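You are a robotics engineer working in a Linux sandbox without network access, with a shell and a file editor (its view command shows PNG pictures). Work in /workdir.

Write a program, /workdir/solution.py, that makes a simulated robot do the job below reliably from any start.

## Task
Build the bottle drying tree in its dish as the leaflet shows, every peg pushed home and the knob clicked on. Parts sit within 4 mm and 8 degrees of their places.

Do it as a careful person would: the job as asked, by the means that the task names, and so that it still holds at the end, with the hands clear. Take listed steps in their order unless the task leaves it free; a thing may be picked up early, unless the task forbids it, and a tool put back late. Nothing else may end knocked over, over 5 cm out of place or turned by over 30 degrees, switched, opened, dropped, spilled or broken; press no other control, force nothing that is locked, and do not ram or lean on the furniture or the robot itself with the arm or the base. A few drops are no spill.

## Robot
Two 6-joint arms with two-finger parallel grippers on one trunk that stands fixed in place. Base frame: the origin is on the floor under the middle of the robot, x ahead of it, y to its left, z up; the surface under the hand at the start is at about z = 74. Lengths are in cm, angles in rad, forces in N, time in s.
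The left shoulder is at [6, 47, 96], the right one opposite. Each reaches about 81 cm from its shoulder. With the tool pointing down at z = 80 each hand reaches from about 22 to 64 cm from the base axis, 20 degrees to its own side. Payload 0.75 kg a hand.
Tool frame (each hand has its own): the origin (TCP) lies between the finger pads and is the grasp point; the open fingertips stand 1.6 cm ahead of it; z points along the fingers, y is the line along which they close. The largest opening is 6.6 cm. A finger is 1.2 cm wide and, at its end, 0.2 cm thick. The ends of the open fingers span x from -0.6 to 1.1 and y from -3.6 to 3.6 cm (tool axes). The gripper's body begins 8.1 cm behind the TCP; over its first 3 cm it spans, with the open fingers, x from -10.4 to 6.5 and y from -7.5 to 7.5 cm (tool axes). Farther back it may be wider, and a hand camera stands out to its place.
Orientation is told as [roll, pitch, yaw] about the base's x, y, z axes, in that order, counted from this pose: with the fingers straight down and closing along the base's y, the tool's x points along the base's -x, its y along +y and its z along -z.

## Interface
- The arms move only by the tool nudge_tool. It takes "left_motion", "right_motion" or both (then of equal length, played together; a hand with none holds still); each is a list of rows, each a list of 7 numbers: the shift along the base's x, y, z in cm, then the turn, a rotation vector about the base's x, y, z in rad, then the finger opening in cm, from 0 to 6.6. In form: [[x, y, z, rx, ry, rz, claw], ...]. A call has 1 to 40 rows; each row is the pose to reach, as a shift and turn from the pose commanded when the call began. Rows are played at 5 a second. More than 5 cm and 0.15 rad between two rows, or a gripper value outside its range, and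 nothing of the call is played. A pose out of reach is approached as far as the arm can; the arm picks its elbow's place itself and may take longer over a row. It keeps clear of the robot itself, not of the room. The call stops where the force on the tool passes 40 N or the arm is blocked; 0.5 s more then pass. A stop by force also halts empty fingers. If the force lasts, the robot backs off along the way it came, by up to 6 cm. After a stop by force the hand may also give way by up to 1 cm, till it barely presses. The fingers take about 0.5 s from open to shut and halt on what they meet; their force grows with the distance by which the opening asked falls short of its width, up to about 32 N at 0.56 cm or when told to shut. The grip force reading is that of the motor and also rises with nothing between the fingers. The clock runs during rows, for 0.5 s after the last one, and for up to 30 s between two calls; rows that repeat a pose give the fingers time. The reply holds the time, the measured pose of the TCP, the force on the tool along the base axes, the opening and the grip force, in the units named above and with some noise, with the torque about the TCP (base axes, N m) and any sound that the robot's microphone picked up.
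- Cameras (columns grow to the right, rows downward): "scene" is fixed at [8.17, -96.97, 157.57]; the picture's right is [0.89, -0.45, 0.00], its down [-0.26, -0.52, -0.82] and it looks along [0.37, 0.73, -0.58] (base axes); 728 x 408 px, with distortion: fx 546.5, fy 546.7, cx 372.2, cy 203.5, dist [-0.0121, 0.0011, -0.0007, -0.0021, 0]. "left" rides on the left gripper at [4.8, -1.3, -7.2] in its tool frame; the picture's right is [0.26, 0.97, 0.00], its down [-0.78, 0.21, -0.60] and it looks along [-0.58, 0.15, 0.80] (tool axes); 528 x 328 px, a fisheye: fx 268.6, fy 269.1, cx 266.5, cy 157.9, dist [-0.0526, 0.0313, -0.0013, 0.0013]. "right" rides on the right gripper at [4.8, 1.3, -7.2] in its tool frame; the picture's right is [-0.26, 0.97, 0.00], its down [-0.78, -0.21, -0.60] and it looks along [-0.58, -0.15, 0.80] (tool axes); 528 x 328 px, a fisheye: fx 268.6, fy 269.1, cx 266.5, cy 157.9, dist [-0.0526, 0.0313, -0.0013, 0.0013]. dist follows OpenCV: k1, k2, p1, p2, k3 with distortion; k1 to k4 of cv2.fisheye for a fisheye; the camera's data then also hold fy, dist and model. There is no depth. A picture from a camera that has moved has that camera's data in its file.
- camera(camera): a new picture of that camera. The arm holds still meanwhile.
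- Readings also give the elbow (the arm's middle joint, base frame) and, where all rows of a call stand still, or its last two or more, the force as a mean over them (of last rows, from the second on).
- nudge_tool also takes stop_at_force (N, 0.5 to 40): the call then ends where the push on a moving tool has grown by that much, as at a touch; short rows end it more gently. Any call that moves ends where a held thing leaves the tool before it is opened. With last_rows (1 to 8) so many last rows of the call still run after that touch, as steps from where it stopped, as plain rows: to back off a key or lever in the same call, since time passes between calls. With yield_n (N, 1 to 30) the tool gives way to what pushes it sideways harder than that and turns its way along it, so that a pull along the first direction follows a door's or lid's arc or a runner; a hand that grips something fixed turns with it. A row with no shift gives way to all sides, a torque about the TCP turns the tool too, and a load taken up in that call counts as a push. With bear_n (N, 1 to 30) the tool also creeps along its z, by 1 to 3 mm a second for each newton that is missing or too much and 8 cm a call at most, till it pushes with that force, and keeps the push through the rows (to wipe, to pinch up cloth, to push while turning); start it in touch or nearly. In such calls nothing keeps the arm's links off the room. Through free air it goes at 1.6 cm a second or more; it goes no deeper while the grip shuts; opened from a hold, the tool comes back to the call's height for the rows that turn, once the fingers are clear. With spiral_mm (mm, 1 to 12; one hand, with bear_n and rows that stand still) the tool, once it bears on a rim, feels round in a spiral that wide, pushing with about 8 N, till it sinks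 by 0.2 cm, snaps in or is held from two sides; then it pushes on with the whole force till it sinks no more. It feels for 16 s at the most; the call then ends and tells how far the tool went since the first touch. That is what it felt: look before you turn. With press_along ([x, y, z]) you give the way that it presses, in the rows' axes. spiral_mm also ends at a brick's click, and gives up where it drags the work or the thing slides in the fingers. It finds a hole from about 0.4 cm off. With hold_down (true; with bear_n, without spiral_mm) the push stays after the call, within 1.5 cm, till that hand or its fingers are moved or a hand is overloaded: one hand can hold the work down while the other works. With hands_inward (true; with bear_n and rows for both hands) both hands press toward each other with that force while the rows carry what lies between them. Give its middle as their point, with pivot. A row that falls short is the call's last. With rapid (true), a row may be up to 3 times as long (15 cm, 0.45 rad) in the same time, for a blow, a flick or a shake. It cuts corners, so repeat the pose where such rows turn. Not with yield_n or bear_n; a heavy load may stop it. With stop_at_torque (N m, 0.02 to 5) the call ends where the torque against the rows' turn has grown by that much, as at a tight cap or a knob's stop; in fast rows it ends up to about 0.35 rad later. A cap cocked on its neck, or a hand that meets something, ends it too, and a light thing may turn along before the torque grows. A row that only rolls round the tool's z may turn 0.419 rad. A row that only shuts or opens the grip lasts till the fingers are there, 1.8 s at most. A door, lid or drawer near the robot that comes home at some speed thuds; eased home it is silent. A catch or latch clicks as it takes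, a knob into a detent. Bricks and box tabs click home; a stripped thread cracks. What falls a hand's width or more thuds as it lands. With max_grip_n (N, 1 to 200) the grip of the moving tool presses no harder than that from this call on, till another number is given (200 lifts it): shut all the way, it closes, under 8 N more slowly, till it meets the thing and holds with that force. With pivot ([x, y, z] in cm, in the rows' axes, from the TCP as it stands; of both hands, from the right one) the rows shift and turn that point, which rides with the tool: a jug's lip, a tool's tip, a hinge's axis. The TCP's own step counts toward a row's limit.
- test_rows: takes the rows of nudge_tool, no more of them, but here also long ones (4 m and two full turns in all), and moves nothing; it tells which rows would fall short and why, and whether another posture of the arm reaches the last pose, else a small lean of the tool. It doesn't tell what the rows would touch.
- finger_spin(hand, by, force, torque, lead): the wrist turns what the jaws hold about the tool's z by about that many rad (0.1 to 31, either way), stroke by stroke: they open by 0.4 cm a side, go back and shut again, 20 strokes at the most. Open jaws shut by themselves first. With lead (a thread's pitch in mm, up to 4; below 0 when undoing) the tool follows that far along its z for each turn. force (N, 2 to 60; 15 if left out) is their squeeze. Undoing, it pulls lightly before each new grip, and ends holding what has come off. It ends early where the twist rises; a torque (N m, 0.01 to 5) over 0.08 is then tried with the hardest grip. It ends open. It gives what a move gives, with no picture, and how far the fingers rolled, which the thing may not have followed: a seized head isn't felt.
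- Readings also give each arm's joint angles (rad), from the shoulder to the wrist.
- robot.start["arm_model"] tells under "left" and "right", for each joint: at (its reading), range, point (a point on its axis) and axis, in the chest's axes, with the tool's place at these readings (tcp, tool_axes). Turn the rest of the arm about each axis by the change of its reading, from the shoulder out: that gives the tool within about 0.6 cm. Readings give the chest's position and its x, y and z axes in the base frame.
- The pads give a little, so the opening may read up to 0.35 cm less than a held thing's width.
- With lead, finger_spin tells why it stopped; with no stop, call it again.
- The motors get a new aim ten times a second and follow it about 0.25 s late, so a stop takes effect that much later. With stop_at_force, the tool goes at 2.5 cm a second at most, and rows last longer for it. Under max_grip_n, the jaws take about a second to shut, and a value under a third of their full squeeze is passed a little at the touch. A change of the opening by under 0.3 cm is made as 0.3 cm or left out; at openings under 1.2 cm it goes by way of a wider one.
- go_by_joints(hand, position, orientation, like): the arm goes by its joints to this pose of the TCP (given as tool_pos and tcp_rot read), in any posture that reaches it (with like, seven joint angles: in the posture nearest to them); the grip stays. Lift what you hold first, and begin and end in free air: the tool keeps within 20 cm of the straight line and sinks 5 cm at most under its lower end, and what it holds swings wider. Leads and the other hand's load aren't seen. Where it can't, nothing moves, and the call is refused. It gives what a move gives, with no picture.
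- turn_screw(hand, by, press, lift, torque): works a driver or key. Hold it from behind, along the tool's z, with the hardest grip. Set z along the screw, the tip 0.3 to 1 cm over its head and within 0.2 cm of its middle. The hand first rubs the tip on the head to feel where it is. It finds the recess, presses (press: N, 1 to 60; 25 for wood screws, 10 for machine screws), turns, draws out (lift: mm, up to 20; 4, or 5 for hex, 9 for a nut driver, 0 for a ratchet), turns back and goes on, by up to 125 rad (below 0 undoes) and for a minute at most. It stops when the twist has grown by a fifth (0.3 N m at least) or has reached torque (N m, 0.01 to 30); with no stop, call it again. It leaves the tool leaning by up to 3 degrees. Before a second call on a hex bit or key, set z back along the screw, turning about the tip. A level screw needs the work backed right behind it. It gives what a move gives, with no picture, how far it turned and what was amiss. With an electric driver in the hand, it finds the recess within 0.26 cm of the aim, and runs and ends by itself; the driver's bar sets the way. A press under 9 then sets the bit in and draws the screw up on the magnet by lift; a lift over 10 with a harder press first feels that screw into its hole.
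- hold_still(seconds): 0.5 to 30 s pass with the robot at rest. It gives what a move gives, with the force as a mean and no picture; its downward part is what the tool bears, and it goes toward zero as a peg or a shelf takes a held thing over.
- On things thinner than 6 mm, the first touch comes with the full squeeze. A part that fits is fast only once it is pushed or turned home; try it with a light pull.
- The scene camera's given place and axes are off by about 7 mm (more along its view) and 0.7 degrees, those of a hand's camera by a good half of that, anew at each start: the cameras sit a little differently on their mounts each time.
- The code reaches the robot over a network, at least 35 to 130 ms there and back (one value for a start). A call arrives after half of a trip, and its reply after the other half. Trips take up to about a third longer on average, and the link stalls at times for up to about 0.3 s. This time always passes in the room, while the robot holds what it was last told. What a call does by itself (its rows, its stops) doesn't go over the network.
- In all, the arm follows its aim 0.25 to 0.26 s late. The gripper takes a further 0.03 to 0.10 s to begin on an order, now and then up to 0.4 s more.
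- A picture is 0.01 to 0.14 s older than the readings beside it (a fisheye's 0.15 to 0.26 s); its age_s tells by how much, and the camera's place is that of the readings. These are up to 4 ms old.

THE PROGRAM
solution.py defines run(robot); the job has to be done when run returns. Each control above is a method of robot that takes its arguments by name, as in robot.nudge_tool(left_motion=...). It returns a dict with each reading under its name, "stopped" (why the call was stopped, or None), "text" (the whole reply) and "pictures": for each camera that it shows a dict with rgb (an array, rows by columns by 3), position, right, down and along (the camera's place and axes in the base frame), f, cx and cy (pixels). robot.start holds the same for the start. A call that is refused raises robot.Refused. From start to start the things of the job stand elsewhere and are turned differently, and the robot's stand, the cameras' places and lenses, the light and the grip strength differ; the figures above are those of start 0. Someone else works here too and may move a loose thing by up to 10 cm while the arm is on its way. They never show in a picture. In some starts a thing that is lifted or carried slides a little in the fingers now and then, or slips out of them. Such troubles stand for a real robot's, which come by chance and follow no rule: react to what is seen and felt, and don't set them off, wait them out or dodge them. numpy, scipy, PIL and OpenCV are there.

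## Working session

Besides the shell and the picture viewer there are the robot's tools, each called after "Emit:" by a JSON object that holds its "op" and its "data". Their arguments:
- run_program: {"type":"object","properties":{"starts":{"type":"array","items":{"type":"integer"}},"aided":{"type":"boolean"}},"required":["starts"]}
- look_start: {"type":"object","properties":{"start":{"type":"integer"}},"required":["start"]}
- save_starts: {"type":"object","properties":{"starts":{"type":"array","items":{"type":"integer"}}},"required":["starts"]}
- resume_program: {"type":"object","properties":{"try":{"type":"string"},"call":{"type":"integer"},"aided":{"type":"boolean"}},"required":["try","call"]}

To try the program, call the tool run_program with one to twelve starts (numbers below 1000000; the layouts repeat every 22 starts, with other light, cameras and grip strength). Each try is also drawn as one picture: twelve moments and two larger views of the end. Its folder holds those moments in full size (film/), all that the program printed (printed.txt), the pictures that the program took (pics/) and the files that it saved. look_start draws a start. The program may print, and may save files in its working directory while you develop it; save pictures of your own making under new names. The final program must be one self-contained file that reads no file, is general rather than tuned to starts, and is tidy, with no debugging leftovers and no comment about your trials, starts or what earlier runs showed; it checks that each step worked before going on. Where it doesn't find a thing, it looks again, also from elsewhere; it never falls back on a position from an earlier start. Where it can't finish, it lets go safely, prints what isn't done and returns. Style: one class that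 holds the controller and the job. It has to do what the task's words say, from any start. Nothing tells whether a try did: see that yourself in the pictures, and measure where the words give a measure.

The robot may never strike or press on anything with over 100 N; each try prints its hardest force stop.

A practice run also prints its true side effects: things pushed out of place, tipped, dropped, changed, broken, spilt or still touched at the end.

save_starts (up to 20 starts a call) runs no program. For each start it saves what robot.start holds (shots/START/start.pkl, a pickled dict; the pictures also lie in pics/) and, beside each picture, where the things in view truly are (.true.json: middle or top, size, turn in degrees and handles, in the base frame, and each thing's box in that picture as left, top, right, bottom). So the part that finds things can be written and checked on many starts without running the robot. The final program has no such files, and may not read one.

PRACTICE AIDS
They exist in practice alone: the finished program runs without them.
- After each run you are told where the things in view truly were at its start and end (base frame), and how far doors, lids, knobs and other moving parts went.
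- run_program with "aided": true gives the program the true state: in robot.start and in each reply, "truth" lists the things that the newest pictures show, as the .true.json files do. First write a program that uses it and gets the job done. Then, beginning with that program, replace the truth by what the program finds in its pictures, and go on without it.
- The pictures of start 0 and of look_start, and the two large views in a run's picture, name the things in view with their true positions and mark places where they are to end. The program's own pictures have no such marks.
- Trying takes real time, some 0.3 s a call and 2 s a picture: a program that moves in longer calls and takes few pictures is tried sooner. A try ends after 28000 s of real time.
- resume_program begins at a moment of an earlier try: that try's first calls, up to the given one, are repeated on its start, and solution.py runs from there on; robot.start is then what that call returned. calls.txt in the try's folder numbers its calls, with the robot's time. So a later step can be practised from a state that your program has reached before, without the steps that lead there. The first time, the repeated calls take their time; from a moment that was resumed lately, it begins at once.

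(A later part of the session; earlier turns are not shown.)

```bash
cd /workdir && cat src/10_arms.py src/15_room.py
```

```text
class Trouble(Exception):
    """A step that did not work."""


class TreeBuilder:
    """Controls both arms, keeps track of the parts, and does the job."""

    def __init__(self, robot):
        self.robot = robot
        self.reading = robot.start
        self.heard = ""
        self.arms = {hand: self.new_arm(hand, 21 * k) for k, hand in enumerate(HANDS)}
        kinds = [kind for kind, entry in KIT.items() for _ in range(entry.count)]
        self.parts = [self.new_part(kind, 42 + 6 * k) for k, kind in enumerate(kinds)]
        self.dish = self.parts[0]
        self.built = []
        self.turned = 0.0
        self.drawn = False
        self.leaflet_foot = 50.0
        spread = np.r_[0.012, 0.015, 0.02, 0.035, 0.035, 0.035, [WOBBLE] * 6, [0.006] * 3, [0.4] * 3, 0.3, 0.3, 0.5]
        self.doubt = np.diag(np.r_[spread, spread, np.zeros(6 * len(kinds))] ** 2)

    def new_arm(self, hand, slot):
        """errors: joint offsets, their passing wobble, the camera's turn and shift, the base's shift."""
        start = self.robot.start
        shoulder = np.add(start["chest position"], start["arm_model"][hand]["point"][1])
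        tool = self.read_pose(hand)
        return Record(name=hand, slot=slot, shoulder=shoulder, sign=JOINT_SIGN[hand], aim=tool,
                      mount=inverse(tool) @ self.given_camera(start["pictures"][hand]), errors=np.zeros(21),
                      seen_at=None, knows_fingers=False, calibrated=False, trim=np.zeros(6), opening=OPEN,
                      load=None, way_out=None)

    @staticmethod
    def new_part(kind, slot):
        """state: missing, glimpsed (from one place), loose, held or built."""
        return Record(slot=slot, kind=kind, state="missing", frame=np.eye(4), seen_from=None, misses=0, sought=False,
                      rack=kind == "peg", keyed=kind == "hub", parent=None, seat=None, proud=0.0, pressings=0)

    def other(self, arm):
        return self.arms["left" if arm.name == "right" else "right"]

    # ---------------------------------------------------------------- kinematics

    @staticmethod
    def chain(arm, q):
        """The tool's pose, and each joint's axis and a point on it."""
        waist = about_z(arm.sign * q[0])
        upper = waist @ about_y(q[1])
        fore = upper @ about_y(q[2])
        roll = fore @ about_z(arm.sign * q[3])
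        hand = roll @ about_y(q[4])
        elbow = arm.shoulder + upper @ UPPER_ARM
        wrist = elbow + FOREARM * fore[:, 2]
        tool = pose(hand @ about_z(arm.sign * q[5]), wrist + HAND_LENGTH * hand[:, 2])
        axes = np.array([arm.sign * UP, waist[:, 1], waist[:, 1], arm.sign * fore[:, 2], roll[:, 1],
                         arm.sign * hand[:, 2]])
        return tool, axes, np.array([arm.shoulder, arm.shoulder, elbow, wrist, wrist, wrist])

    def jacobian(self, arm, q, point=None):
        """Turn and shift of a point of the tool for each joint's motion."""
        tool, axes, pivots = self.chain(arm, q)
        point = tool[:3, 3] if point is None else point
        return np.vstack([axes.T, np.cross(axes, point - pivots).T])

    @staticmethod
    def solve(arm, tool):
        """Joint angles for a pose, elbow up; a pose beyond reach gives the stretched arm."""
        wrist = tool[:3, 3] - HAND_LENGTH * tool[:3, 2] - arm.shoulder
        upper, kink = np.linalg.norm(UPPER_ARM), np.arctan2(UPPER_ARM[0], UPPER_ARM[2])
        bend = np.arccos(np.clip((wrist @ wrist - upper ** 2 - FOREARM ** 2) / (2 * upper * FOREARM), -1, 1))
        waist = np.arctan2(wrist[1], wrist[0])
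        lift = (np.arctan2(np.hypot(*wrist[:2]), wrist[2]) - kink
                - np.arctan2(FOREARM * np.sin(bend), upper + FOREARM * np.cos(bend)))
        rest = (about_z(waist) @ about_y(lift + bend + kink)).T @ tool[:3, :3]
        return np.array([arm.sign * waist, lift, bend + kink, arm.sign * np.arctan2(rest[1, 2], rest[0, 2]),
                         np.arccos(np.clip(rest[2, 2], -1, 1)), arm.sign * np.arctan2(rest[2, 1], -rest[2, 0])])

    def joints_for(self, arm, tool):
        """The joint readings at which the tool truly has this pose."""
        return self.solve(arm, shifted(tool, -arm.errors[18:])) - arm.errors[:6] - arm.errors[6:12]

    def true_tool(self, arm, q):
        return shifted(self.chain(arm, q + arm.errors[:6] + arm.errors[6:12])[0], arm.errors[18:])

    def read_pose(self, hand):
        angles = Rotation.from_euler("xyz", self.reading[hand + "_tcp_rot"]).as_matrix()
        return pose(angles @ FINGERS_DOWN, self.reading[hand + "_tool_pos"])

    def joints(self, arm):
        return self.solve(arm, self.read_pose(arm.name))

    def tool(self, arm):
        return self.true_tool(arm, self.joints(arm))

    def width(self, arm):
        return self.reading[arm.name + "_width"]

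    # ---------------------------------------------------------------- motion

    def note(self, reply):
        self.reading = reply
        self.heard += str(reply.get("heard", ""))

    def play(self, paths, **options):
        """Plays joint aims, given for each hand's name, as rows. False if the call was cut short."""
        count = max(len(path) for path in paths.values())
        for first in range(0, count, 40):
            rows, aims = {}, {}
            for hand, path in paths.items():
                arm, rows[hand + "_motion"] = self.arms[hand], []
                for k in range(first, min(count, first + 40)):
                    aims[hand] = self.chain(arm, path[min(k, len(path) - 1)])[0]
                    twist = twist_between(arm.aim, aims[hand]).tolist()
                    rows[hand + "_motion"].append(twist[3:] + twist[:3] + [float(arm.opening)])
            self.note(self.robot.nudge_tool(**rows, **options))
            for hand in paths:
                self.arms[hand].aim = aims[hand]
            if self.reading["stopped"] or "out of reach" in self.reading["text"]:
                for hand in paths:
                    self.take_aim(self.arms[hand])
                return False
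        return True

    def take_aim(self, arm):
        """Makes the commanded pose known by sending the arm to where it is."""
        q = self.joints(arm)
        arm.aim = self.chain(arm, self.aim_for(arm, q))[0]
        angles = Rotation.from_matrix(arm.aim[:3, :3] @ FINGERS_DOWN).as_euler("xyz")
        try:
            self.note(self.robot.go_by_joints(hand=arm.name, position=arm.aim[:3, 3].tolist(),
                                              orientation=angles.tolist(), like=np.insert(q, 2, 0).tolist()))
        except self.robot.Refused:
            arm.aim = self.read_pose(arm.name)

    def aimed(self, arm):
        return self.solve(arm, arm.aim)

    def between(self, arm, start, end, pace):
        """Joint aims from start to end, the start left out, with rows of at most pace cm."""
        count = int(abs(end - start).max() / 0.15) + 1
        while True:
            path = [start + (end - start) * k / count for k in range(count + 1)]
            tools = [self.chain(arm, q)[0] for q in path]
            twists = np.array([twist_between(a, b) for a, b in zip(tools, tools[1:])])
            excess = max(np.linalg.norm(twists[:, :3], axis=1).max() * 28,
                         np.linalg.norm(twists[:, 3:], axis=1).max()) / pace
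            if excess <= 1:
                return path[1:]
            count = max(count + 1, int(count * excess))

    def perform(self, paths):
        """Plays joint aims and checks that the arms got through with what they hold."""
        complete = self.play(paths)
        for arm in self.arms.values():
            if arm.load and self.width(arm) < KIT[arm.load.part.kind].width / 2:
                self.lose(arm)
                raise Trouble("a part slipped out of the fingers")
        if not complete:
            raise Trouble("an arm was stopped on its way")

    def through(self, aims, pace=3.5):
        """Moves through joint aims, given for each hand's name."""
        paths = {}
        for hand, stations in aims.items():
            path = [self.aimed(self.arms[hand])]
            for q in stations:
                path += self.between(self.arms[hand], path[-1], q, pace)
            paths[hand] = path[1:] + path[-1:]
        self.perform(paths)

    def aim_for(self, arm, q, push=NO_PUSH):
        """The aim that holds the soft joints at q against their weight, with the tool pushing by a force."""
        tool, axes, pivots = self.chain(arm, q)
        weight = np.cross(axes, (tool[:3, 3] + pivots[3]) / 2 - pivots)[:, 2]
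        return q + SAG * weight + arm.trim + np.cross(axes, tool[:3, 3] - pivots) @ push / STIFFNESS

    def leading(self, arm, tools):
        """Aims for closely spaced true poses; each joint's aim leads it by its friction."""
        q, aims = self.joints(arm), []
        stations = [self.joints_for(arm, tool) for tool in tools]
        ways = np.clip((self.aimed(arm) - self.aim_for(arm, q)) / DEAD_BAND, -1, 1)
        for previous, q in zip([q] + stations, stations):
            ways = np.clip(ways + (q - previous) / 0.004, -1, 1)
            aims.append(self.aim_for(arm, q) + DEAD_BAND * ways)
        return aims

    def slide(self, goals, step=1.0):
        """Moves tools along straight lines; goals are pairs of an arm and a true pose."""
        aims = {}
        for arm, goal in goals:
            start = self.tool(arm)
            twist = twist_between(start, goal)
            count = int(max(np.linalg.norm(twist[3:]), 25 * np.linalg.norm(twist[:3])) / step) + 1
            aims[arm.name] = self.leading(arm, [nudged(start, twist * k / count) for k in range(1, count + 1)])
        self.through(aims)

    def shake(self, moves, sizes=TREMBLE):
        """Makes short moves (arm, true pose, push) with the aims trembling, which frees the joints of friction."""
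        shares = np.minimum(np.arange(1, len(sizes) + 1) / (0.6 * len(sizes)), 1)
        paths = {}
        for arm, goal, push in moves:
            start, end = self.aimed(arm), self.aim_for(arm, self.joints_for(arm, goal), push)
            paths[arm.name] = [start + (end - start) * share + DITHER * size for share, size in zip(shares, sizes)]
        self.perform(paths)

    def inch(self, goals):
        """Makes a short step in free air, and trims the aims so that the next step like it is more exact."""
        self.shake([(arm, goal, NO_PUSH) for arm, goal in goals])
        for arm, goal in goals:
            arm.trim = np.clip(arm.trim + TRIM_GAIN * (self.joints_for(arm, goal) - self.joints(arm)), -0.03, 0.03)

    def relax(self, arms):
        """Ends a push without pulling."""
        self.shake([(arm, self.tool(arm), NO_PUSH) for arm in arms], np.zeros(6))

    def grip(self, arms, opening):
        for arm in arms:
            arm.opening = opening
        self.play({arm.name: [self.aimed(arm)] * 2 for arm in arms})

    # ---------------------------------------------------------------- room

    def those(self, kind=None, *states):
        return [part for part in self.parts if kind in (None, part.kind) and part.state in states]

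    def unfound(self):
        return [part for part in self.those(None, "missing", "glimpsed") if part.kind != "holder"]

    def in_hand(self, arm):
        """The held part's pose in the tool's frame."""
        return self.true_mount(arm) @ arm.load.frame

    def place_of(self, part):
        for arm in self.arms.values():
            if arm.load and arm.load.part is part:
                return self.tool(arm) @ self.in_hand(arm)
        return part.frame

    def obstacles(self, skip=(), motion=STILL):
        """The balls of all standing parts, after a motion of the tree."""
        balls = [np.zeros((0, 4))]
        for part in self.those(None, "glimpsed", "loose", "built"):
            frame = motion @ part.frame if part.state == "built" or part is self.dish else part.frame
            if part not in skip:
                balls += [placed(frame, BALLS[kind]) for kind in [part.kind] + ["holder"] * part.rack]
        return np.vstack(balls)

    def arm_balls(self, arm, q, opening, laden=False):
        tool, _, pivots = self.chain(arm, q + arm.errors[:6])
        finger = FINGER_BALLS + [0, opening / 2, 0, 0]
        balls = [finger, finger * [1, -1, 1, 1], BODY_BALLS]
        if laden and arm.load:
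            balls.append(placed(self.in_hand(arm), BALLS[arm.load.part.kind]))
        forearm = np.c_[np.linspace(pivots[3], pivots[2], 6), np.full(6, 3.8)]
        return np.vstack([placed(tool, np.vstack(balls)), forearm]) + [*arm.errors[18:], 0]

    def clearance(self, balls, obstacles, floor=BOARD):
        """The least distance of balls from the obstacles, the floor, the leaflet and the robot's platform."""
        x, _, z, radius = balls.T
        leaflet = (self.leaflet_foot - x) * np.cos(LEAFLET_SLANT) + (z - BOARD) * np.sin(LEAFLET_SLANT)
        beyond = balls[:, [0, 2]] - PLATFORM
        platform = np.linalg.norm(np.maximum(beyond, 0), axis=1) + np.minimum(beyond.max(1), 0)
        return min(gap_between(balls, obstacles), (np.min([z - floor, leaflet, platform], 0) - radius).min())

    @staticmethod
    def strain(q):
        """Grows as the joints near their limits or the arm its full stretch."""
        margin = np.minimum(q - JOINT_LOW, JOINT_HIGH - q)
        return np.inf if margin.min() < 0 else (np.maximum(1 - margin / 0.45, 0) ** 2).sum() * 2

    def effort(self, arm, tools, opening, obstacles, least=0.25, floor=BOARD):
        """How awkward and how cramped the worst of these poses is; infinite if one cannot be taken."""
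        joints = [self.joints_for(arm, tool) for tool in tools]
        strain = max(map(self.strain, joints))
        if strain == np.inf:
            return np.inf
        balls = np.vstack([self.arm_balls(arm, q, opening) for q in joints])
        gap = self.clearance(balls, obstacles, floor)
        if balls[:, 0].min() < PLATFORM[0] + 8:
            as_read = Record(**{**vars(arm), "errors": np.zeros(21)})
            gap = min([gap] + [self.clearance(self.arm_balls(as_read, q, opening), obstacles[:0], 0) for q in joints])
        return np.inf if gap < least else strain + 2 * max(1 - (gap - least) / 1.5, 0) ** 2

    def safe_floor(self):
        """Hands keep above the tallest part while there is one whose place is not known."""
        return BOARD + (PEG_LENGTH if self.unfound() else 0)

    def parking(self, arm):
        return pose(hand_turn(0.3 * arm.sign), (28, -35 * arm.sign, 100))

    def route(self, arm, goal):
        """Joint angles that lead clear of everything to a pose, or None."""
        other = self.other(arm)
        theirs = self.arm_balls(other, self.joints(other), self.width(other), True) + [0, 0, 0, 1]
        obstacles, floor = np.vstack([self.obstacles(), theirs]), self.safe_floor()
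        opening = max(arm.opening, self.width(arm))

        def gap(q):
            return self.clearance(self.arm_balls(arm, q, opening, True), obstacles, floor)

        def moved(q, twist):
            return np.clip(self.joints_for(arm, nudged(self.true_tool(arm, q), twist)), JOINT_LOW, JOINT_HIGH)

        def lifted(q, height):
            inward = unit((arm.shoulder - self.true_tool(arm, q)[:3, 3]) * [1, 1, 0])
            return moved(q, np.r_[0, 0, 0, height * (UP + 0.3 * inward)])

        start, end = self.joints(arm), self.joints_for(arm, goal)
        ends = [(self.true_tool(arm, q)[:3, 3], gap(q) - 0.3) for q in (start, end)]

        def free(q, margin):
            place = self.true_tool(arm, q)[:3, 3]
            return gap(q) > min([margin] + [least + margin / 12 * np.linalg.norm(place - point) for point, least in ends])

        def passable(stations, margin):
            return all(free(q, margin) for a, b in zip(stations, stations[1:]) for q in self.between(arm, a, b, 1.5))

        detours = [[]] + [[lifted((start + end) / 2, height)] for height in (5, 10)]
        detours += [[lifted(start, a), lifted(end, b)]
                    for a, b in ((4, 4), (10, 4), (4, 10), (10, 10), (16, 5), (5, 16), (18, 18))]
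        for detour in detours:
            if passable([start, *detour, end], 1.8):
                return [*detour, end]
        chance, paths = np.random.default_rng(0), ([[start]], [[end]])
        for k in range(600):
            own, theirs, margin = paths[k % 2], paths[1 - k % 2], max(1.8 - k / 300, 0.6)
            path = own[chance.integers(len(own))]
            path = path + [moved(path[-1], chance.normal([0, 0, 0, -1, 0, 3], [0.12] * 3 + [3] * 3))]
            if passable(path[-2:], margin):
                own.append(path)
                rest = theirs[chance.integers(len(theirs))]
                if passable([path[-1], rest[-1]], margin):
                    return (path + rest[::-1])[::1 - 2 * (k % 2)][1:]
        return None

    def travel(self, arm, goal):
        """Moves to a pose through free air; the other arm, if it is idle, makes room there and on the way."""
        other = self.other(arm)
        room = gap_between(self.arm_balls(arm, self.joints_for(arm, goal), OPEN, True),
                           self.arm_balls(other, self.joints(other), OPEN, True))
        if other.way_out is not None:
            stations = self.route(arm, goal) if room > 0 else None
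        else:
            stations = self.route(arm, goal) if room > 9 else None
        if stations is None and other.way_out is None:
            aside = self.route(other, self.parking(other))
            if aside:
                self.through({other.name: [self.aim_for(other, q) for q in aside]})
                stations = self.route(arm, goal)
        if stations is None:
            raise Trouble("there is no free way for the arm")
        arm.trim *= np.exp(-abs(stations[-1] - self.joints(arm)).max())
        ways = np.clip((stations[-1] - [self.joints(arm), *stations][-2]) / 0.02, -1, 1)
        aims = [self.aim_for(arm, q) for q in stations]
        self.through({arm.name: aims[:-1] + [aims[-1] + DEAD_BAND * ways] * 2})

    def bearing(self, arm, point):
        return np.arctan2(*(point - arm.shoulder)[1::-1])

    def vantage(self, arm, target, swing, lean, distance, avoid):
        """A pose near the wanted one from which the hand's camera sees a place, or None."""
        obstacles, floor, best = np.vstack([self.obstacles(), *avoid]), self.safe_floor(), (np.inf, None)
        changes = sorted((abs(a) + 1.5 * abs(b) + 1.2 * c, a, b, c) for a in (0, 0.3, -0.3, 0.7, -0.7, 1.3, -1.3)
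                         for b in (0, 0.2, -0.2, 0.45, -0.45) for c in (0, 0.3, 0.7, 1.2))
        for cost, a, b, c in changes:
            if cost >= best[0]:
                break
            rotation = hand_turn(self.bearing(arm, target) + swing + a, min(lean + b, 1.15))
            tool = pose(rotation, target - rotation @ GAZE * distance * (1 + c))
            cost += 0.5 * self.effort(arm, [tool], OPEN, obstacles, 2.0, floor)
            if cost < best[0]:
                best = (cost, tool)
        return best[1]
```

```bash
cd /workdir && cat src/20_eyes.py
```

```text
    # ---------------------------------------------------------------- pictures

    @staticmethod
    def given_camera(picture):
        u, _, v = np.linalg.svd(np.column_stack([picture["right"], picture["down"], picture["along"]]))
        return pose(u @ v, picture["position"])

    @staticmethod
    def true_mount(arm):
        return nudged(arm.mount, arm.errors[12:18])

    def camera(self, view):
        return self.true_tool(view.arm, view.q) @ self.true_mount(view.arm)

    @staticmethod
    def pixels(view, points):
        """Where points in the camera's frame show in the fisheye picture."""
        lens, k = view.lens, view.lens["dist"]
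        radius = np.hypot(points[..., 0], points[..., 1]) + 1e-9
        angle = np.arctan2(radius, points[..., 2])
        square = np.minimum(angle, 1.4) ** 2
        scale = angle * (1 + square * (k[0] + square * (k[1] + square * (k[2] + square * k[3])))) / radius
        return points[..., :2] * scale[..., None] * [lens["f"], lens["fy"]] + [lens["cx"], lens["cy"]]

    @staticmethod
    def sample(image, places):
        places = np.asarray(places, np.float32)
        return cv2.remap(image, places, None, cv2.INTER_LINEAR, borderMode=cv2.BORDER_CONSTANT)

    def look(self, arm):
        picture = self.robot.camera(camera=arm.name)["pictures"][arm.name]
        return self.new_view(arm, picture, self.width(arm))

    def new_view(self, arm, picture, width):
        """A picture with its edge and colour maps."""
        q = self.solve(arm, self.given_camera(picture) @ inverse(arm.mount))
        if arm.seen_at is not None:
            keep = np.exp(-0.05 - abs(q - arm.seen_at) / 0.15)
            slots = np.arange(arm.slot + 6, arm.slot + 12)
            arm.errors[6:12] *= keep
            self.doubt[slots] *= keep[:, None]
            self.doubt[:, slots] *= keep
            self.doubt[slots, slots] += (1 - keep ** 2) * WOBBLE ** 2
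        arm.seen_at = q
        image = cv2.GaussianBlur(picture["rgb"].astype(np.float32), (0, 0), 0.6)
        logs = np.log(image + 12)
        gx, gy = (cv2.Sobel(logs, -1, *order, scale=1 / 8) for order in ((1, 0), (0, 1)))
        xx, xy, yy = (gx * gx).sum(2), (gx * gy).sum(2), (gy * gy).sum(2)
        slant = cv2.GaussianBlur(np.dstack([xx - yy, 2 * xy]) / (xx + yy + 0.006)[..., None], (0, 0), 0.8)
        red, green, blue = np.moveaxis(logs, 2, 0)
        colour = {"red": np.clip((red - 2 * green + blue - 0.15) / 0.25, 0, 1),
                  "teal": np.clip((green - red - 0.05) / 0.2, 0, 1), "cream": blue}
        light = cv2.GaussianBlur((picture["rgb"].astype(np.float32) / 255) ** GAMMA, (0, 0), 0.6)
        view = Record(arm=arm, q=q, lens=picture, width=width, image=image, light=light, slant=slant, colour=colour)
        view.clear = self.clear_of_fingers(view)
        return view

    @staticmethod
    def finger_lines(width):
        """Points on the three straight sides of each finger's outline, and their tangents."""
        points, tangents = [], []
        for side in (-1, 1):
            y = width / 2
            for a, b, count in (([-1.98, y + 0.485, -3.38], [-0.2, y, 1.62], 20),
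                                ([-0.2, y, 1.62], [0.78, y, 1.62], 10),
                                ([0.78, y + 0.19, 1.62], [1.375, y + 1.505, -1.38], 20)):
                a, b = np.multiply(a, [1, side, 1]), np.multiply(b, [1, side, 1])
                points.append(a + np.linspace(0.1, 0.9, count)[:, None] * (b - a))
                tangents.append(np.tile(side * unit(b - a), (count, 1)))
        return np.vstack(points), np.vstack(tangents)

    def clear_of_fingers(self, view, sides=(-1, 1)):
        clear = np.zeros(view.image.shape[:2], np.uint8)
        clear[3:-3, 3:-3] = 1
        tip = [(-0.2, 0, 1.62), (0.78, 0, 1.62), (0.78, 0.19, 1.62)]
        root = [(-1.98, 0.48, -3.4), (1.8, 0.48, -3.4), (1.65, 2.1, -2.7)]
        heel = [(-3.2, 0.8, -7), (2.2, 0.6, -7), (1.7, 3.6, -3), (-1.7, 4.2, -3.2), (2.2, 4.6, -5), (-2, 4.6, -7)]
        share = np.linspace(0, 1, 5)[:, None, None, None]
        for side in sides:
            for corners in (tip + root, root + heel):
                corners = (np.array(corners) + [0, view.width / 2, 0]) * [1, side, 1]
                points = (corners[:, None] * share + corners[None] * (1 - share)).reshape(-1, 3)
                outline = self.pixels(view, carry(inverse(self.true_mount(view.arm)), points))
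                cv2.fillConvexPoly(clear, cv2.convexHull(np.round(outline).astype(np.int32)), 0)
        return cv2.erode(clear, np.ones((7, 7), np.uint8)).astype(np.float32)

    def normals(self, view, points, tangents):
        places = self.pixels(view, points)
        along = self.pixels(view, points + 0.02 * tangents) - places
        length = np.linalg.norm(along, axis=1) + 1e-9
        return places, np.c_[-along[:, 1], along[:, 0]] / length[:, None], length / 0.02

    def nearest_edges(self, view, places, normals, reach):
        """For each place, the offset along its normal of the likeliest edge, and that edge's strength."""
        offsets = np.arange(-reach - 1, reach + 1.01, 0.5)
        lines = places[:, None] + normals[:, None] * offsets[:, None]
        along = np.c_[-normals[:, 1], normals[:, 0]][:, None]
        profile = sum(self.sample(view.light, lines + k * along) for k in (-1, 0, 1)) / 3
        profile *= 255 / GAMMA * (profile.mean(1, keepdims=True) + 0.002) ** (1 / GAMMA - 1)
        slope = np.linalg.norm(profile[:, 2:] - profile[:, :-2], axis=2)
        middle, offsets = slope[:, 1:-1], offsets[2:-2]
        merit = np.sqrt(middle) * (middle >= slope[:, 2:]) * (middle > slope[:, :-2]) * np.exp(-(offsets / reach) ** 2)
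        best, rows = merit.argmax(1), np.arange(len(places))
        a, b, c = (slope[rows, best + k] for k in range(3))
        return offsets[best] + 0.25 * (a - c) / np.minimum(a - 2 * b + c, -1e-6), b * (merit.max(1) > 0)

    def align(self, view, outline, frame, spread, reaches, guess=np.zeros(6)):
        """Fits a model's edges to the picture.

        outline(frame) gives the visible edge points and tangents in the model's own frame, frame is the
        model's expected pose in the camera's frame and spread the covariance of that. Returns the twist
        that fits, its information, and the share of points that lie on an edge.
        """
        twist, prior = np.array(guess, float), np.linalg.inv(spread)
        for reach in reaches:
            trial = nudged(frame, twist)
            points, tangents = outline(trial)
            if len(points) < 12:
                return None
            places, normals, _ = self.normals(view, carry(trial, points), tangents @ trial[:3, :3].T)
            offsets, strength = self.nearest_edges(view, places, normals, reach)
            targets = places + normals * offsets[:, None]
            for _ in range(3):
                trial = nudged(frame, twist)
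                seen = carry(trial, points)
                places = self.pixels(view, seen)
                misses = ((targets - places) * normals).sum(1)
                slope = np.stack([((self.pixels(view, seen + 1e-3 * e) - places) * normals).sum(1) * 1e3
                                  for e in np.eye(3)], 1)
                slope = np.c_[np.cross(seen - trial[:3, 3], slope), slope]
                weights = np.clip((strength - 3) / 12, 0, 1) / (1 + (3 * misses / reach) ** 2) / (0.4 * reach) ** 2
                information = slope.T @ (slope * weights[:, None])
                evidence = slope.T @ (weights * misses) + information @ twist
                twist = np.linalg.solve(information + prior, evidence)
        core = self.pixels(view, carry(trial, points * [0.6, 0.6, 1]))
        return Record(twist=twist, information=information, evidence=evidence, places=places, count=len(places),
                      redness=self.sample(view.colour["red"], core[None]).mean(),
                      share=np.mean((abs(misses) < 1.0) & (strength > 5)), surprise=twist @ prior @ twist)

    def absorb(self, slope, fit, noise):
        """Kalman update of the arms' errors and the parts' poses from one fit."""
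        linked = self.doubt @ slope.T
        gain = linked @ np.linalg.inv(np.eye(6) + fit.information @ (slope @ linked + noise))
        change = gain @ fit.evidence
        self.doubt -= gain @ fit.information @ linked.T
        self.doubt = (self.doubt + self.doubt.T) / 2
        for arm in self.arms.values():
            arm.errors += change[arm.slot:arm.slot + 21]
        for part in self.parts:
            part.frame = nudged(part.frame, change[part.slot:part.slot + 6])

    def find_fingers(self, view):
        """Learns from the outline of the open fingers how the camera sits on the hand."""
        arm = view.arm
        points, tangents = self.finger_lines(view.width)
        frame = inverse(self.true_mount(arm))
        seen = carry(frame, points)
        _, normals, _ = self.normals(view, seen, tangents @ frame[:3, :3].T)
        axis = np.arange(-1.3, 1.31, 0.08)
        shifts = np.stack(np.meshgrid(axis, axis, axis[::2]), -1).reshape(-1, 3)
        places = self.pixels(view, seen + shifts[:, None])
        grey = np.log(view.image.sum(2) + 30)
        contrast = np.clip(self.sample(grey, places - 2.5 * normals) - self.sample(grey, places + 2.5 * normals),
                           -1.2, 1.2).sum(1)
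        slope = np.zeros((6, len(self.doubt)))
        slope[:, arm.slot + 12:arm.slot + 18] = -both(frame[:3, :3]) @ lever(-self.true_mount(arm)[:3, 3])
        noise = np.diag(np.repeat([0.002, 0.03], 3) ** 2)
        fit = self.align(view, lambda _: (points, tangents), frame, slope @ self.doubt @ slope.T + noise,
                         (5, 4, 3, 2, 2), np.r_[0, 0, 0, shifts[contrast.argmax()]])
        if fit.share < 0.8:
            return False
        self.absorb(slope, fit, noise)
        view.clear = self.clear_of_fingers(view)
        return True

    # ---------------------------------------------------------------- parts

    def forget(self, part, shift=3.0, yaw=1.0):
        """Drops all that ties a part's pose to earlier pictures; it stands upright on the board."""
        lean = 0.02 if part.kind == "peg" else 0.003
        own = slice(part.slot, part.slot + 6)
        self.doubt[own] = 0
        self.doubt[:, own] = 0
        self.doubt[own, own] = np.diag(np.square([lean, lean, 0.001, 0, 0, 0.03]))
        self.loosen(part, shift, yaw)

    def loosen(self, part, shift, yaw):
        """Allows for a loose part having been moved; what is built on the dish goes along with it."""
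        own = part.slot + np.arange(2, 5)
        self.doubt[own, own] += np.square([yaw * part.keyed, shift, shift])
        if part is self.dish:
            for member in self.built:
                self.attach(member, member.parent, raised(member.seat, member.proud), PLAY[member.kind])

    def attach(self, part, parent, seat, play):
        """Ties a part's pose to that of another, but for some play about and along its own axes."""
        part.frame = parent.frame @ seat
        link, axes = lever(part.frame[:3, 3] - parent.frame[:3, 3]), both(part.frame[:3, :3])
        own, theirs = slice(part.slot, part.slot + 6), slice(parent.slot, parent.slot + 6)
        self.doubt[own] = link @ self.doubt[theirs]
        self.doubt[:, own] = self.doubt[:, theirs] @ link.T
        self.doubt[own, own] += axes @ np.diag(np.square(play)) @ axes.T

    @staticmethod
    def solids(part):
        return SHAPES[part.kind][:None if part.keyed else 1] + SHAPES["holder"] * part.rack

    def outliner(self, view, part, solids=None):
        """The function that gives the visible edges of a part's solids for a pose in the camera's frame."""
        to_camera, other = inverse(self.camera(view)), self.other(view.arm)
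        blockers = [(blocker, to_camera @ self.place_of(blocker))
                    for blocker in self.those(None, "loose", "held", "built") if blocker is not part]
        balls = placed(to_camera, self.arm_balls(other, self.joints(other), self.width(other)))

        def outline(frame):
            eye = inverse(frame)[:3, 3]
            step = np.clip(np.linalg.norm(eye - UP * BOUNDS[part.kind][0]) / 100, 0.1, 0.3)
            points, tangents = map(np.vstack, zip(*(edges(solid, eye, step) for solid in solids or self.solids(part))))
            seen = carry(frame, points)
            ranges = np.linalg.norm(seen, axis=1)[:, None]
            rays = seen / ranges
            places, _, stretch = self.normals(view, seen, tangents @ frame[:3, :3].T)
            shown = (self.sample(view.clear, places[None])[0] > 0.99) & (stretch * ranges[:, 0] > 60)
            ahead = rays @ balls[:, :3].T
            shown &= ~((ahead > 0) & (ahead < ranges)
                       & ((balls[:, :3] ** 2).sum(1) - ahead ** 2 < balls[:, 3] ** 2)).any(1)
            for blocker, place in [(part, frame)] + blockers:
                height, radius = BOUNDS[blocker.kind]
                middle = carry(place, UP * height)
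                near = np.flatnonzero(shown & (np.linalg.norm(np.cross(rays, middle), axis=1) < radius))
                if len(near):
                    lengths = np.minimum(ranges[near], np.linalg.norm(middle) + radius) - SIGHT_STEPS
                    sight = carry(inverse(place), rays[near, None] * lengths[..., None])
                    for solid in self.solids(blocker):
                        shown[near] &= ~contains(solid, sight).any(1)
            return points[shown], tangents[shown]

        return outline

    def sweep(self, view, outline, frame, spread, turns, scope=np.inf):
        """The twist, out of these turns with shifts across the picture, that fits best, and its merit."""
        distance = np.linalg.norm(frame[:3, 3])
        across = np.linalg.svd(frame[None, :3, 3])[2][1:]
        flat = across @ spread[3:, 3:] @ across.T + np.eye(2) * (distance / 270) ** 2
        limit = min(3.2 * np.sqrt(np.linalg.eigvalsh(flat)[1]), distance / 5, scope)
        axis = np.arange(0, limit, max(distance / 200, limit / 22))
        grid = np.stack(np.meshgrid(*[np.r_[-axis[:0:-1], axis]] * 2), -1).reshape(-1, 2)
        surprise = (grid @ np.linalg.inv(flat) * grid).sum(1)
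        shifts, surprise = grid[surprise < 12] @ across, surprise[surprise < 12]
        slant, best = view.slant * view.clear[..., None], (np.zeros(6), -np.inf)
        for twist in turns:
            trial = nudged(frame, twist)
            points, tangents = outline(trial)
            if len(points) < 12:
                continue
            seen = carry(trial, points)
            places, normals, _ = self.normals(view, seen, tangents @ trial[:3, :3].T)
            middle = seen.mean(0)
            moved = places + (self.pixels(view, middle + shifts) - self.pixels(view, middle))[:, None]
            wanted = np.c_[normals[:, 0] ** 2 - normals[:, 1] ** 2, 2 * normals[:, 0] * normals[:, 1]]
            merit = (self.sample(slant, moved) * wanted).sum(2).mean(1) - 0.004 * surprise
            if merit.max() > best[1]:
                best = (twist + np.r_[0, 0, 0, shifts[merit.argmax()]], merit.max())
        return best

    def sway(self, arm, q, point):
        """The matrix that tells how a point fixed to an arm's camera turns and shifts with the arm's errors."""
        tool = self.true_tool(arm, q)
        joints, eye = self.jacobian(arm, q + arm.errors[:6], point), (tool @ self.true_mount(arm))[:3, 3]
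        slope = np.zeros((6, len(self.doubt)))
        slope[:, arm.slot:arm.slot + 21] = np.hstack([joints, joints, lever(point - eye) @ both(tool[:3, :3]),
                                                      np.eye(6)[:, 3:]])
        return slope

    def fit_part(self, view, part, scope=np.inf):
        """Fits a part that stands, or that the other hand holds, near where it is expected.

        None if too little of it would show.
        """
        camera, place, other = self.camera(view), self.place_of(part), self.other(view.arm)
        frame, outline = inverse(camera) @ place, self.outliner(view, part)
        if len(outline(frame)[0]) < 30:
            return None
        noise = np.diag(np.repeat([0.004, 0.001 * np.linalg.norm(frame[:3, 3])], 3) ** 2)
        noise[3:, 3:] += (0.02 / BOUNDS[part.kind][1] + 0.015 * (part.kind == "peg")) ** 2 * np.outer(frame[:3, 3], frame[:3, 3])
        slope = -self.sway(view.arm, view.q, place[:3, 3])
        if part.state == "held":
            slope += self.sway(other, self.joints(other), place[:3, 3])
            noise += np.diag(np.repeat([0.03, 0.05], 3) ** 2)
        else:
            slope[:, part.slot:part.slot + 6] = np.eye(6)
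        slope = both(camera[:3, :3].T) @ slope
        spread = slope @ self.doubt @ slope.T + noise
        spins = fan(np.sqrt(frame[:3, 2] @ spread[:3, :3] @ frame[:3, 2]) * (part.kind == "hub"), 0.11)
        guess, _ = self.sweep(view, outline, frame, spread, np.outer(spins, np.r_[frame[:3, 2], 0, 0, 0]), scope)
        fit = self.align(view, outline, frame, spread, (5, 3.5, 2.5, 2, 2), guess)
        if fit:
            fit.slope, fit.noise = slope, noise
            fit.share *= part.kind in ("dish", "hub") or fit.redness < 0.55
        return fit

    def track(self, view, part):
        """Updates a part's pose, and the arm's calibration, from a picture. False if it doesn't show."""
        fit = self.fit_part(view, part)
        if not fit or fit.count < 30:
            return False
        if fit.share < 0.55 or fit.surprise > 40:
            part.misses += fit.count > 60 and fit.share < 0.45
            return False
        self.absorb(fit.slope, fit, fit.noise)
        part.misses = 0
        return True

    def track_load(self, view):
        """Fits the held part; between the pads it can only shift along them and turn about their normal."""
        load, to_camera = view.arm.load, inverse(self.true_mount(view.arm))
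        slope = lever(load.taken[:3, 3] - carry(to_camera, PAD)) @ both(to_camera[:3, :3])
        if load.part.kind == "peg":
            view = Record(**{**vars(view), "clear": self.clear_of_fingers(view, [np.sign(view.arm.mount[1, 3])])})
        outline = self.outliner(view, load.part)
        for slack in (0.1, 0.35, 0.9):
            spread = slope @ np.diag(np.square([0.015, slack / 5, 0.03, slack, 0.08, slack])) @ slope.T
            guess, _ = self.sweep(view, outline, load.taken, spread, np.outer(fan(slack / 5, 0.07), slope[:, 1]))
            fit = self.align(view, outline, load.taken, spread, (6, 4, 3, 2, 2), guess)
            if fit and fit.share > 0.6 and fit.surprise < 16:
                load.frame = nudged(load.taken, fit.twist)
                if slack > 0.1:
                    load.taken = load.frame
                return True
        return False

    def key_spin(self, view, frame, outline):
        """By how much a square, in a frame as the camera sees it, is spun about its axis; None if it doesn't show."""
        turns = np.outer(np.arange(-QUARTER / 2, QUARTER / 2, 0.03), np.r_[frame[:3, 2], 0, 0, 0])
        twist, merit = self.sweep(view, outline, frame, np.eye(6) * 0.03 ** 2, turns)
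        return twist[:3] @ frame[:3, 2] if merit > 0.1 else None

    def spot(self, view, kind):
        """Places on the board, best first, where the colours suggest an upright part of this kind."""
        colour, levels, gap = {
            "dish": ("red", [(1.0, 7.5), (1.0, 4.0)], 3.5), "hub": ("red", [(1.0, 1.2), (3.0, 1.2), (5.0, 1.2)], 3.5),
            "cup": ("teal", [(3.6, 2.2), (2.5, 1.0)], 1.6), "knob": ("cream", [(2.3, 0.9)], 1.3),
            "peg": ("cream", [(3.0, 0.2), (4.5, 0.2), (6.0, 0.2), (7.5, 0.2)], 1.1)}[kind]
        camera = self.camera(view)
        cell = 0.3 if colour == "cream" else 0.6
        ground = np.stack(np.meshgrid(np.arange(19, 72, cell), np.arange(-42, 42, cell) + camera[1, 3], [BOARD]), -1)[:, :, 0]
        away = (ground - camera[:3, 3]) * [1, 1, 0]
        away /= np.linalg.norm(away, axis=2, keepdims=True) + 1e-9
        aside = np.cross(UP, away)
        layers = np.dstack([view.colour[colour], view.clear])

        def at(height, radius, angle):
            points = ground + UP * height + radius * (np.cos(angle) * aside + np.sin(angle) * away)
            return np.moveaxis(self.sample(layers, self.pixels(view, carry(inverse(camera), points))), 2, 0)

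        merit, shown, count = 0, 0, 0
        for height, radius in levels:
            for angle in np.arange(0, 6.2, np.pi if kind == "peg" else np.pi / 4):
                inside, inside_clear = at(height, radius, angle)
                outside, outside_clear = at(height, levels[0][1] + gap, angle)
                weight = inside_clear * outside_clear
                merit, shown, count = merit + weight * np.clip(inside - outside, -1, 0.8), shown + weight, count + 1
        merit = (merit / np.maximum(shown, 0.7 * count)).astype(np.float32)
        size = 2 * int(2.0 / cell) + 1
        merit = cv2.GaussianBlur(merit, (0, 0), 0.8)
        peaks = (merit == cv2.dilate(merit, np.ones((size, size), np.uint8))) & (merit > 0.33)
        return ground[peaks][np.argsort(-merit[peaks])]
```

```bash
cd /workdir && cat src/25_survey.py src/35_plans.py src/zz_run.py
```

```text
    # ---------------------------------------------------------------- finding the parts

    def watch(self, arm):
        """Takes a picture and updates all that it shows; the view's "found" lists the parts that it confirms."""
        view = self.look(arm)
        if not arm.knows_fingers and view.width > 5:
            arm.knows_fingers = self.find_fingers(view)
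        view.found = [arm.load.part] if arm.load and self.track_load(view) else []
        eye = self.camera(view)[:3, 3]
        near = [(np.linalg.norm(part.frame[:3, 3] - eye), part) for part in self.those(None, "glimpsed", "loose", "built")]
        for distance, part in sorted(near, key=lambda entry: entry[0] / BOUNDS[entry[1].kind][1]):
            if part.kind == "holder" or distance > 30 + 2 * FOOTPRINT[part.kind] and part.state != "glimpsed":
                continue
            if self.track(view, part):
                view.found.append(part)
                if part.state == "glimpsed" and np.linalg.norm(eye - part.seen_from) > 4:
                    self.confirm(part)
            elif part.misses >= 2 and part.state != "built":
                part.state = "missing"
        other = self.other(arm)
        if other.load and other.load.part.kind != "peg" and other.way_out is not None:
            self.track(view, other.load.part)
        self.discover(view)
        return view

    def confirm(self, part):
        """Takes a part as found; the leaflet stands behind all parts."""
        part.state, part.sought = "loose", False
        self.leaflet_foot = max(self.leaflet_foot, part.frame[0, 3] + (8.5 if part.rack else FOOTPRINT[part.kind]))

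    def vacant(self, kind, place, margin, skip=None):
        return all(np.linalg.norm(part.frame[:2, 3] - place[:2]) > FOOTPRINT[kind] + FOOTPRINT[part.kind] + margin
                   for part in self.those(None, "glimpsed", "loose")
                   if part is not skip and (kind, part.kind) != ("peg", "holder"))

    def discover(self, view):
        """Looks for missing parts in a picture."""
        for kind in ("dish", "peg", "hub", "cup", "knob") if view.arm.calibrated else ("dish",):
            for place in self.spot(view, kind)[:10] if self.those(kind, "missing") else ():
                missing = self.those(kind, "missing")
                if missing and self.vacant(kind, place, -1.0):
                    self.try_place(view, min(missing, key=lambda part: np.linalg.norm(part.frame[:3, 3] - place)), place)

    def try_place(self, view, part, place):
        """Takes a missing part as glimpsed if its edges show near a place."""
        before = part.frame
        part.frame = pose(about_z(heading(before)), place)
        part.keyed = part.kind == "hub" or part is self.dish and bool(self.built)
        self.forget(part)
        fit = self.fit_part(view, part, 1.2 + FOOTPRINT[part.kind] / 4)
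        if fit and fit.count >= 30 and fit.share > 0.62 and fit.surprise < 20:
            place = (self.camera(view) @ nudged(inverse(self.camera(view)) @ part.frame, fit.twist))[:3, 3]
            if self.vacant(part.kind, place, -0.5):
                self.absorb(fit.slope, fit, fit.noise * 16)
                self.loosen(part, 0.1, 1.0)
                part.state, part.misses, part.seen_from = "glimpsed", 0, self.camera(view)[:3, 3]
                return
        part.frame = before
        self.loosen(part, 0, 0)

    def inspect(self, arm, target, swing=0.0, lean=0.3, distance=14.0, avoid=()):
        """Goes and looks at a place, keeping clear of some more balls. None if the arm cannot get to a vantage."""
        tool = self.vantage(arm, np.asarray(target, float), swing * arm.sign, lean, distance, avoid)
        if tool is None:
            return None
        if not arm.load:
            arm.opening = OPEN
        try:
            self.travel(arm, tool)
        except Trouble:
            return None
        return self.watch(arm)

    def expect(self, arms, parts):
        """Looks from where the arms are and makes sure that one of these parts is in its place."""
        root = self.dish if parts[0] in self.built else parts[0]
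        for _ in range(2):
            if [part for arm in arms for part in self.watch(arm).found if part in parts]:
                return
            self.loosen(root, 0.8, 0.3)
        root.state = "missing"
        raise Trouble(f"the {parts[0].kind} is not where it was")

    def calibrate(self, arm):
        """Learns an arm's errors by looking at the dish from several sides."""
        self.travel(self.other(arm), self.parking(self.other(arm)))
        sightings = 0
        for k, (swing, lean, distance) in enumerate(CIRCUIT * 3):
            target = DISH_GUESSES[k % len(DISH_GUESSES)] if self.dish.state == "missing" else self.dish.frame[:2, 3]
            view = self.inspect(arm, [*target, BOARD + 2], swing, lean, distance)
            sightings += bool(view and self.dish in view.found)
            arm.calibrated = sightings >= 2
            if sightings >= 3 and arm.knows_fingers:
                return
        raise Trouble("the dish is not to be seen")

    def nearest_arm(self, place):
        return min(self.arms.values(), key=lambda arm: np.linalg.norm(place[:2] - arm.shoulder[:2]) + 15 * bool(arm.load))

    def search(self):
        """Looks over the board, first where missing parts were last, until every part is found."""
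        spots = [np.array([x, y, BOARD + 3]) for x, y in BOARD_SPOTS]
        for part in self.unfound():
            part.sought = True
        for k in range(3 * len(spots)):
            glimpsed = self.those(None, "glimpsed")
            last = [part.frame[:3, 3] for part in self.unfound() if part.seen_from is not None]
            if glimpsed:
                target = glimpsed[0].frame[:3, 3] + 3 * UP
                glimpsed[0].misses += 1
            elif self.unfound() and spots:
                target = spots.pop(cdist(spots, last).min(1).argmin() if last else 0)
            else:
                return
            self.inspect(self.nearest_arm(target), target, (0, 0.5, -0.4)[k % 3], 0.3, 14 if glimpsed else 19)
            if glimpsed and glimpsed[0].state == "glimpsed" and glimpsed[0].misses >= 2:
                glimpsed[0].state = "missing"

    def wake(self):
        """Learns what the first pictures tell of the hands, and takes over the arms."""
        for arm in self.arms.values():
            view = self.new_view(arm, self.robot.start["pictures"][arm.name], self.width(arm))
            arm.knows_fingers = self.find_fingers(view)
            self.take_aim(arm)

    def key_dish(self):
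        """Finds which way the dish's post faces; two views have to agree."""
        dish, earlier = self.dish, []
        for swing in (0.0, 0.6, -0.5, 0.3, -0.9, 0.9):
            view = self.inspect(self.nearest_arm(dish.frame[:3, 3]), dish.frame[:3, 3] + 3 * UP, swing, 0.1, 8)
            if not view or dish not in view.found:
                continue
            spin = self.key_spin(view, inverse(self.camera(view)) @ dish.frame, self.outliner(view, dish, SHAPES["dish"][1:]))
            if spin is None:
                continue
            if any(abs(wrapped(spin - other, QUARTER)) < 0.1 for other in earlier):
                dish.frame, dish.keyed = spun(dish.frame, spin), True
                self.loosen(dish, 0, 0.06)
                self.track(view, dish)
                return
            earlier.append(spin)
        raise Trouble("the dish's post is not to be made out")

    def showings(self, arm):
        """Pairs of poses, best first, in which one hand shows the cup's underside to the other's camera."""
        other, obstacles, found = self.other(arm), self.obstacles(), []
        for place, yaw, lean in product(SHOW_PLACES, (1.0, 1.4), (1.2, 1.5)):
            rotation = hand_turn(yaw * arm.sign, lean)
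            tool = pose(rotation, place - rotation @ self.in_hand(arm)[:3, 3])
            cost = self.effort(arm, [tool], 0, obstacles, 4.5)
            if cost == np.inf:
                continue
            shown = np.vstack([obstacles, self.arm_balls(arm, self.joints_for(arm, tool), 1, True)])
            for its_yaw, its_lean in product((1.2, 1.6), (0.9, 1.2, 1.5)):
                rotation = hand_turn(its_yaw * other.sign, its_lean)
                eye = pose(rotation, place - rotation @ [-4, 0, 5])
                slant = np.arccos((eye @ other.mount)[:3, 2] @ (tool @ self.in_hand(arm))[:3, 2])
                found.append((cost + self.effort(other, [eye], OPEN, shown, 1.5) + 4 * slant ** 2, tool, eye))
        return [entry[1:] for entry in sorted(found, key=lambda entry: entry[0]) if entry[0] < np.inf]

    def key_cup(self, arm):
        """Finds which way the square hole under the held cup faces; two views have to agree."""
        other, cup, earlier = self.other(arm), arm.load.part, []
        other.opening = OPEN
        for tool, eye in self.showings(arm)[:5]:
            self.travel(arm, tool)
            self.watch(arm)
            arm.way_out = tool
            self.travel(other, eye)
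            view = self.look(other)
            frame, outline = inverse(self.camera(view)) @ self.place_of(cup), self.outliner(view, cup)
            spread = np.diag(np.repeat([0.03, 0.6], 3) ** 2)
            guess, _ = self.sweep(view, outline, frame, spread, np.zeros((1, 6)))
            fit = self.align(view, outline, frame, spread, (5, 3.5, 2.5, 2, 2), guess)
            spin = self.key_spin(view, nudged(frame, fit.twist), hole_edges) if fit and fit.share > 0.4 else None
            if spin is None:
                continue
            agreeing = [angle for angle in earlier if abs(wrapped(spin - angle, QUARTER)) < 0.15]
            if agreeing:
                spin -= wrapped(spin - agreeing[0], QUARTER) / 2
                arm.load.frame, arm.load.taken = spun(arm.load.frame, spin), spun(arm.load.taken, spin)
                cup.keyed = True
                self.travel(other, self.parking(other))
                return
            earlier.append(spin)
        raise Trouble("the hole under the cup is not to be made out")

    # ---------------------------------------------------------------- planning

    def holds(self, arm, parts):
        """For each lean the handiest way to grip one of these parts, as a task without a seat."""
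        if arm.load:
            return [Record(arm=arm, part=part, hold=inverse(self.in_hand(arm)), cost=0.0)
                    for part in parts if part is arm.load.part]
        best = {}
        for part in parts:
            kit, obstacles = KIT[part.kind], self.obstacles([part])
            count = {"loose": 4 if part.kind == "hub" else 16, "built": 1}.get(part.state, 0)
            for lean, k in product(kit.leans, range(count)):
                hold = pose(about_z(2 * np.pi * k / count)) @ hold_on(part.kind, lean)
                tool, cost = part.frame @ hold, 0.6 * lean
                if part.state == "loose":
                    cost += self.effort(arm, [tool, raised(tool, -kit.retreat), shifted(tool, 3 * UP), shifted(tool, 9 * UP)],
                                        kit.opening, obstacles)
                if cost < (best[lean].cost if lean in best else np.inf):
                    best[lean] = Record(arm=arm, part=part, hold=hold, cost=cost)
        return list(best.values())

    def placings(self, holds, parent, seat, motion=STILL):
        """The tasks, best first, that bring a part in one of these holds to a seat on the tree after a motion of it."""
        tasks = []
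        for task in holds:
            part, kit = task.part, KIT[task.part.kind]
            obstacles = self.obstacles([part] + [parent] * (part.kind == "knob"), motion)
            count = 4 if part.keyed else 16
            angles, costs = 2 * np.pi * np.arange(count) / count, np.zeros(count)
            if part.kind == "peg":
                angles, costs = np.pi + PEG_SPINS - np.arctan2(-task.hold[0, 1], task.hold[1, 1]), 0.3 * abs(PEG_SPINS)
            targets = [motion @ parent.frame @ spun(seat, angle) for angle in angles]
            costs += [self.effort(task.arm, [target @ task.hold, raised(target @ task.hold, -kit.retreat),
                                             raised(target, kit.way + 4) @ task.hold], kit.opening, obstacles)
                      for target in targets]
            if part.kind == "cup" and not part.keyed:
                costs += min(costs.reshape(4, 4).min(0).max(), 6)
            tasks += [Record(**{**vars(task), "cost": task.cost + cost}, parent=parent, seat=spun(seat, angle),
                             tool=target @ task.hold, aside=(0, 0), eyes=[task.arm])
                      for angle, target, cost in zip(angles, targets, costs) if cost < np.inf]
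        return sorted(tasks, key=lambda task: task.cost)

    def plan_part(self, part, parent):
        """The best task that puts a part on the top of the tree, or None."""
        height = {"dish": DISH_SEAT, "hub": HUB_SEAT, "cup": CUP_SEAT}[parent.kind]
        seat = pose(about_z(QUARTER / 2 * (parent.kind == "hub")), height * UP)
        holds = [task for arm in self.arms.values() for task in self.holds(arm, [part])]
        return next(iter(self.placings(holds, parent, seat)), None)

    def plan_pair(self, hub):
        """The tasks for the next two opposite pegs of a hub, and by how much the tree has to turn for them."""
        pegs = {round(np.arctan2(peg.seat[1, 3], peg.seat[0, 3]) / QUARTER) % 4: peg
                for peg in self.built if peg.parent is hub and peg.kind == "peg"}
        undone = [k for k in range(4) if not all(j in pegs and self.finished(pegs[j]) for j in (k, (k + 2) % 4))]
        begun = [k for k in undone if k in pegs or (k + 2) % 4 in pegs]
        spare = {arm.name: self.holds(arm, self.those("peg", "loose", "held")) for arm in self.arms.values()}
        choices = []
        for k in begun or undone:
            facing = heading(hub.frame) + k * QUARTER
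            choices += [(0.0, 0.0, k)] * bool(np.sin(facing) > 0.6)
            choices += [(1 + 0.2 * abs(spin) + 0.3 * abs(self.turned + spin), spin, k)
                        for spin in wrapped(PAIR_HEADINGS - facing) if 0.1 < abs(spin) < 2.2]
        best = (np.inf, None, 0.0)
        for cost, spin, k in sorted(choices):
            if cost >= best[0]:
                break
            sides = [self.placings(self.holds(arm, [pegs[j]]) if j in pegs else spare[arm.name], hub,
                                   raised(socket_frame(j), -SOCKET_DEPTH), swing_about(self.dish.frame, spin))[:8]
                     for arm, j in zip(self.arms.values(), (k, (k + 2) % 4))]
            for task in sides[0] + sides[1]:
                task.balls = self.arm_balls(task.arm, self.joints_for(task.arm, task.tool), KIT["peg"].opening)
            for pair in product(*sides):
                gap = gap_between(pair[0].balls, pair[1].balls)
                total = cost + pair[0].cost + pair[1].cost + max(3 - gap, 0)
                if gap > 1.2 and total < best[0] and pair[0].part is not pair[1].part:
                    best = (total, list(pair), spin)
        return best[1:]

    def plan_stroke(self, hub, motions, least):
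        """The task with which an arm grips the top post to take the tree through these motions, and how many of
        them it manages; it has to manage the least."""
        kit, best = KIT["hub"], (np.inf, None, 0)
        obstacles = [self.obstacles([hub], motion) for motion in motions]
        for arm, lean, k in product(self.arms.values(), kit.leans + (0.9,), range(4)):
            hold, worst = pose(about_z(k * QUARTER), 0.4 * UP) @ hold_on("hub", lean), 0.0
            for count, motion in () if arm.load else enumerate(motions, 1):
                tool = motion @ hub.frame @ hold
                worst = max(worst, self.effort(arm, [tool, raised(tool, -kit.retreat)], kit.opening, obstacles[count - 1]))
                if worst == np.inf:
                    break
                cost = worst + lean + 2.5 * (count < len(motions)) + 0.15 * (len(motions) - count)
                if count >= least and cost < best[0]:
                    best = (cost, Record(arm=arm, part=hub, hold=hold), count)
        if best[1] is None:
            raise Trouble("the tree cannot be moved")
        return best[1:]

    def plan_shift(self):
        """A short free shift of the dish after which both arms reach well round the tree; zero if they do now."""
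        middle = self.dish.frame[:3, 3]

        def stretch(shift):
            reaches = np.array([np.linalg.norm((middle + shift - arm.shoulder)[:2]) for arm in self.arms.values()])
            return max(reaches.min() - 60, 0) + max(reaches.max() - 68, 0) + 0.3 * np.linalg.norm(shift)

        shifts = [length * about_z(angle)[:, 0] for length in (2.5, 3.5, 4.3) for angle in np.arange(1.9, 4.5, 0.2)]
        free = [shift for shift in shifts
                if all(self.vacant("dish", middle + shift * share, 1.5, self.dish) for share in (0.5, 1))]
        return min([np.zeros(3)] + free, key=stretch)

    def plan_stand(self, task, suits):
        """A free place, nearest first, on which a part in this hold can be stood and which suits, or None."""
        arm, part, kit = task.arm, task.part, KIT[task.part.kind]
        obstacles, middle = self.obstacles([part]), self.dish.frame[:3, 3]
        if part.kind == "peg":
            places = [holder.frame[:3, 3] for holder in self.those("holder", "loose")]
        else:
            places = [np.array([x, middle[1] + y, BOARD]) for y in range(-22, 23, 4)
                      for x in np.arange(max(self.leaflet_foot - 29, 24), self.leaflet_foot - 6, 4)]
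        for place in sorted(places, key=lambda place: np.linalg.norm(place - self.parking(arm)[:3, 3] * [1.3, 0.3, 1])):
            if not self.vacant(part.kind, place, 2.5, part):
                continue
            frames = [pose(about_z(k * QUARTER / 4), place) for k in range(16)]
            costs = [self.effort(arm, [frame @ task.hold, raised(frame @ task.hold, -kit.retreat),
                                       raised(frame, 5) @ task.hold], kit.opening, obstacles) for frame in frames]
            if min(costs) < 3 and suits(frames[np.argmin(costs)]):
                return frames[np.argmin(costs)]
        return None


def run(robot):
    builder = TreeBuilder(robot)
    builder.wake()
    builder.build()
```

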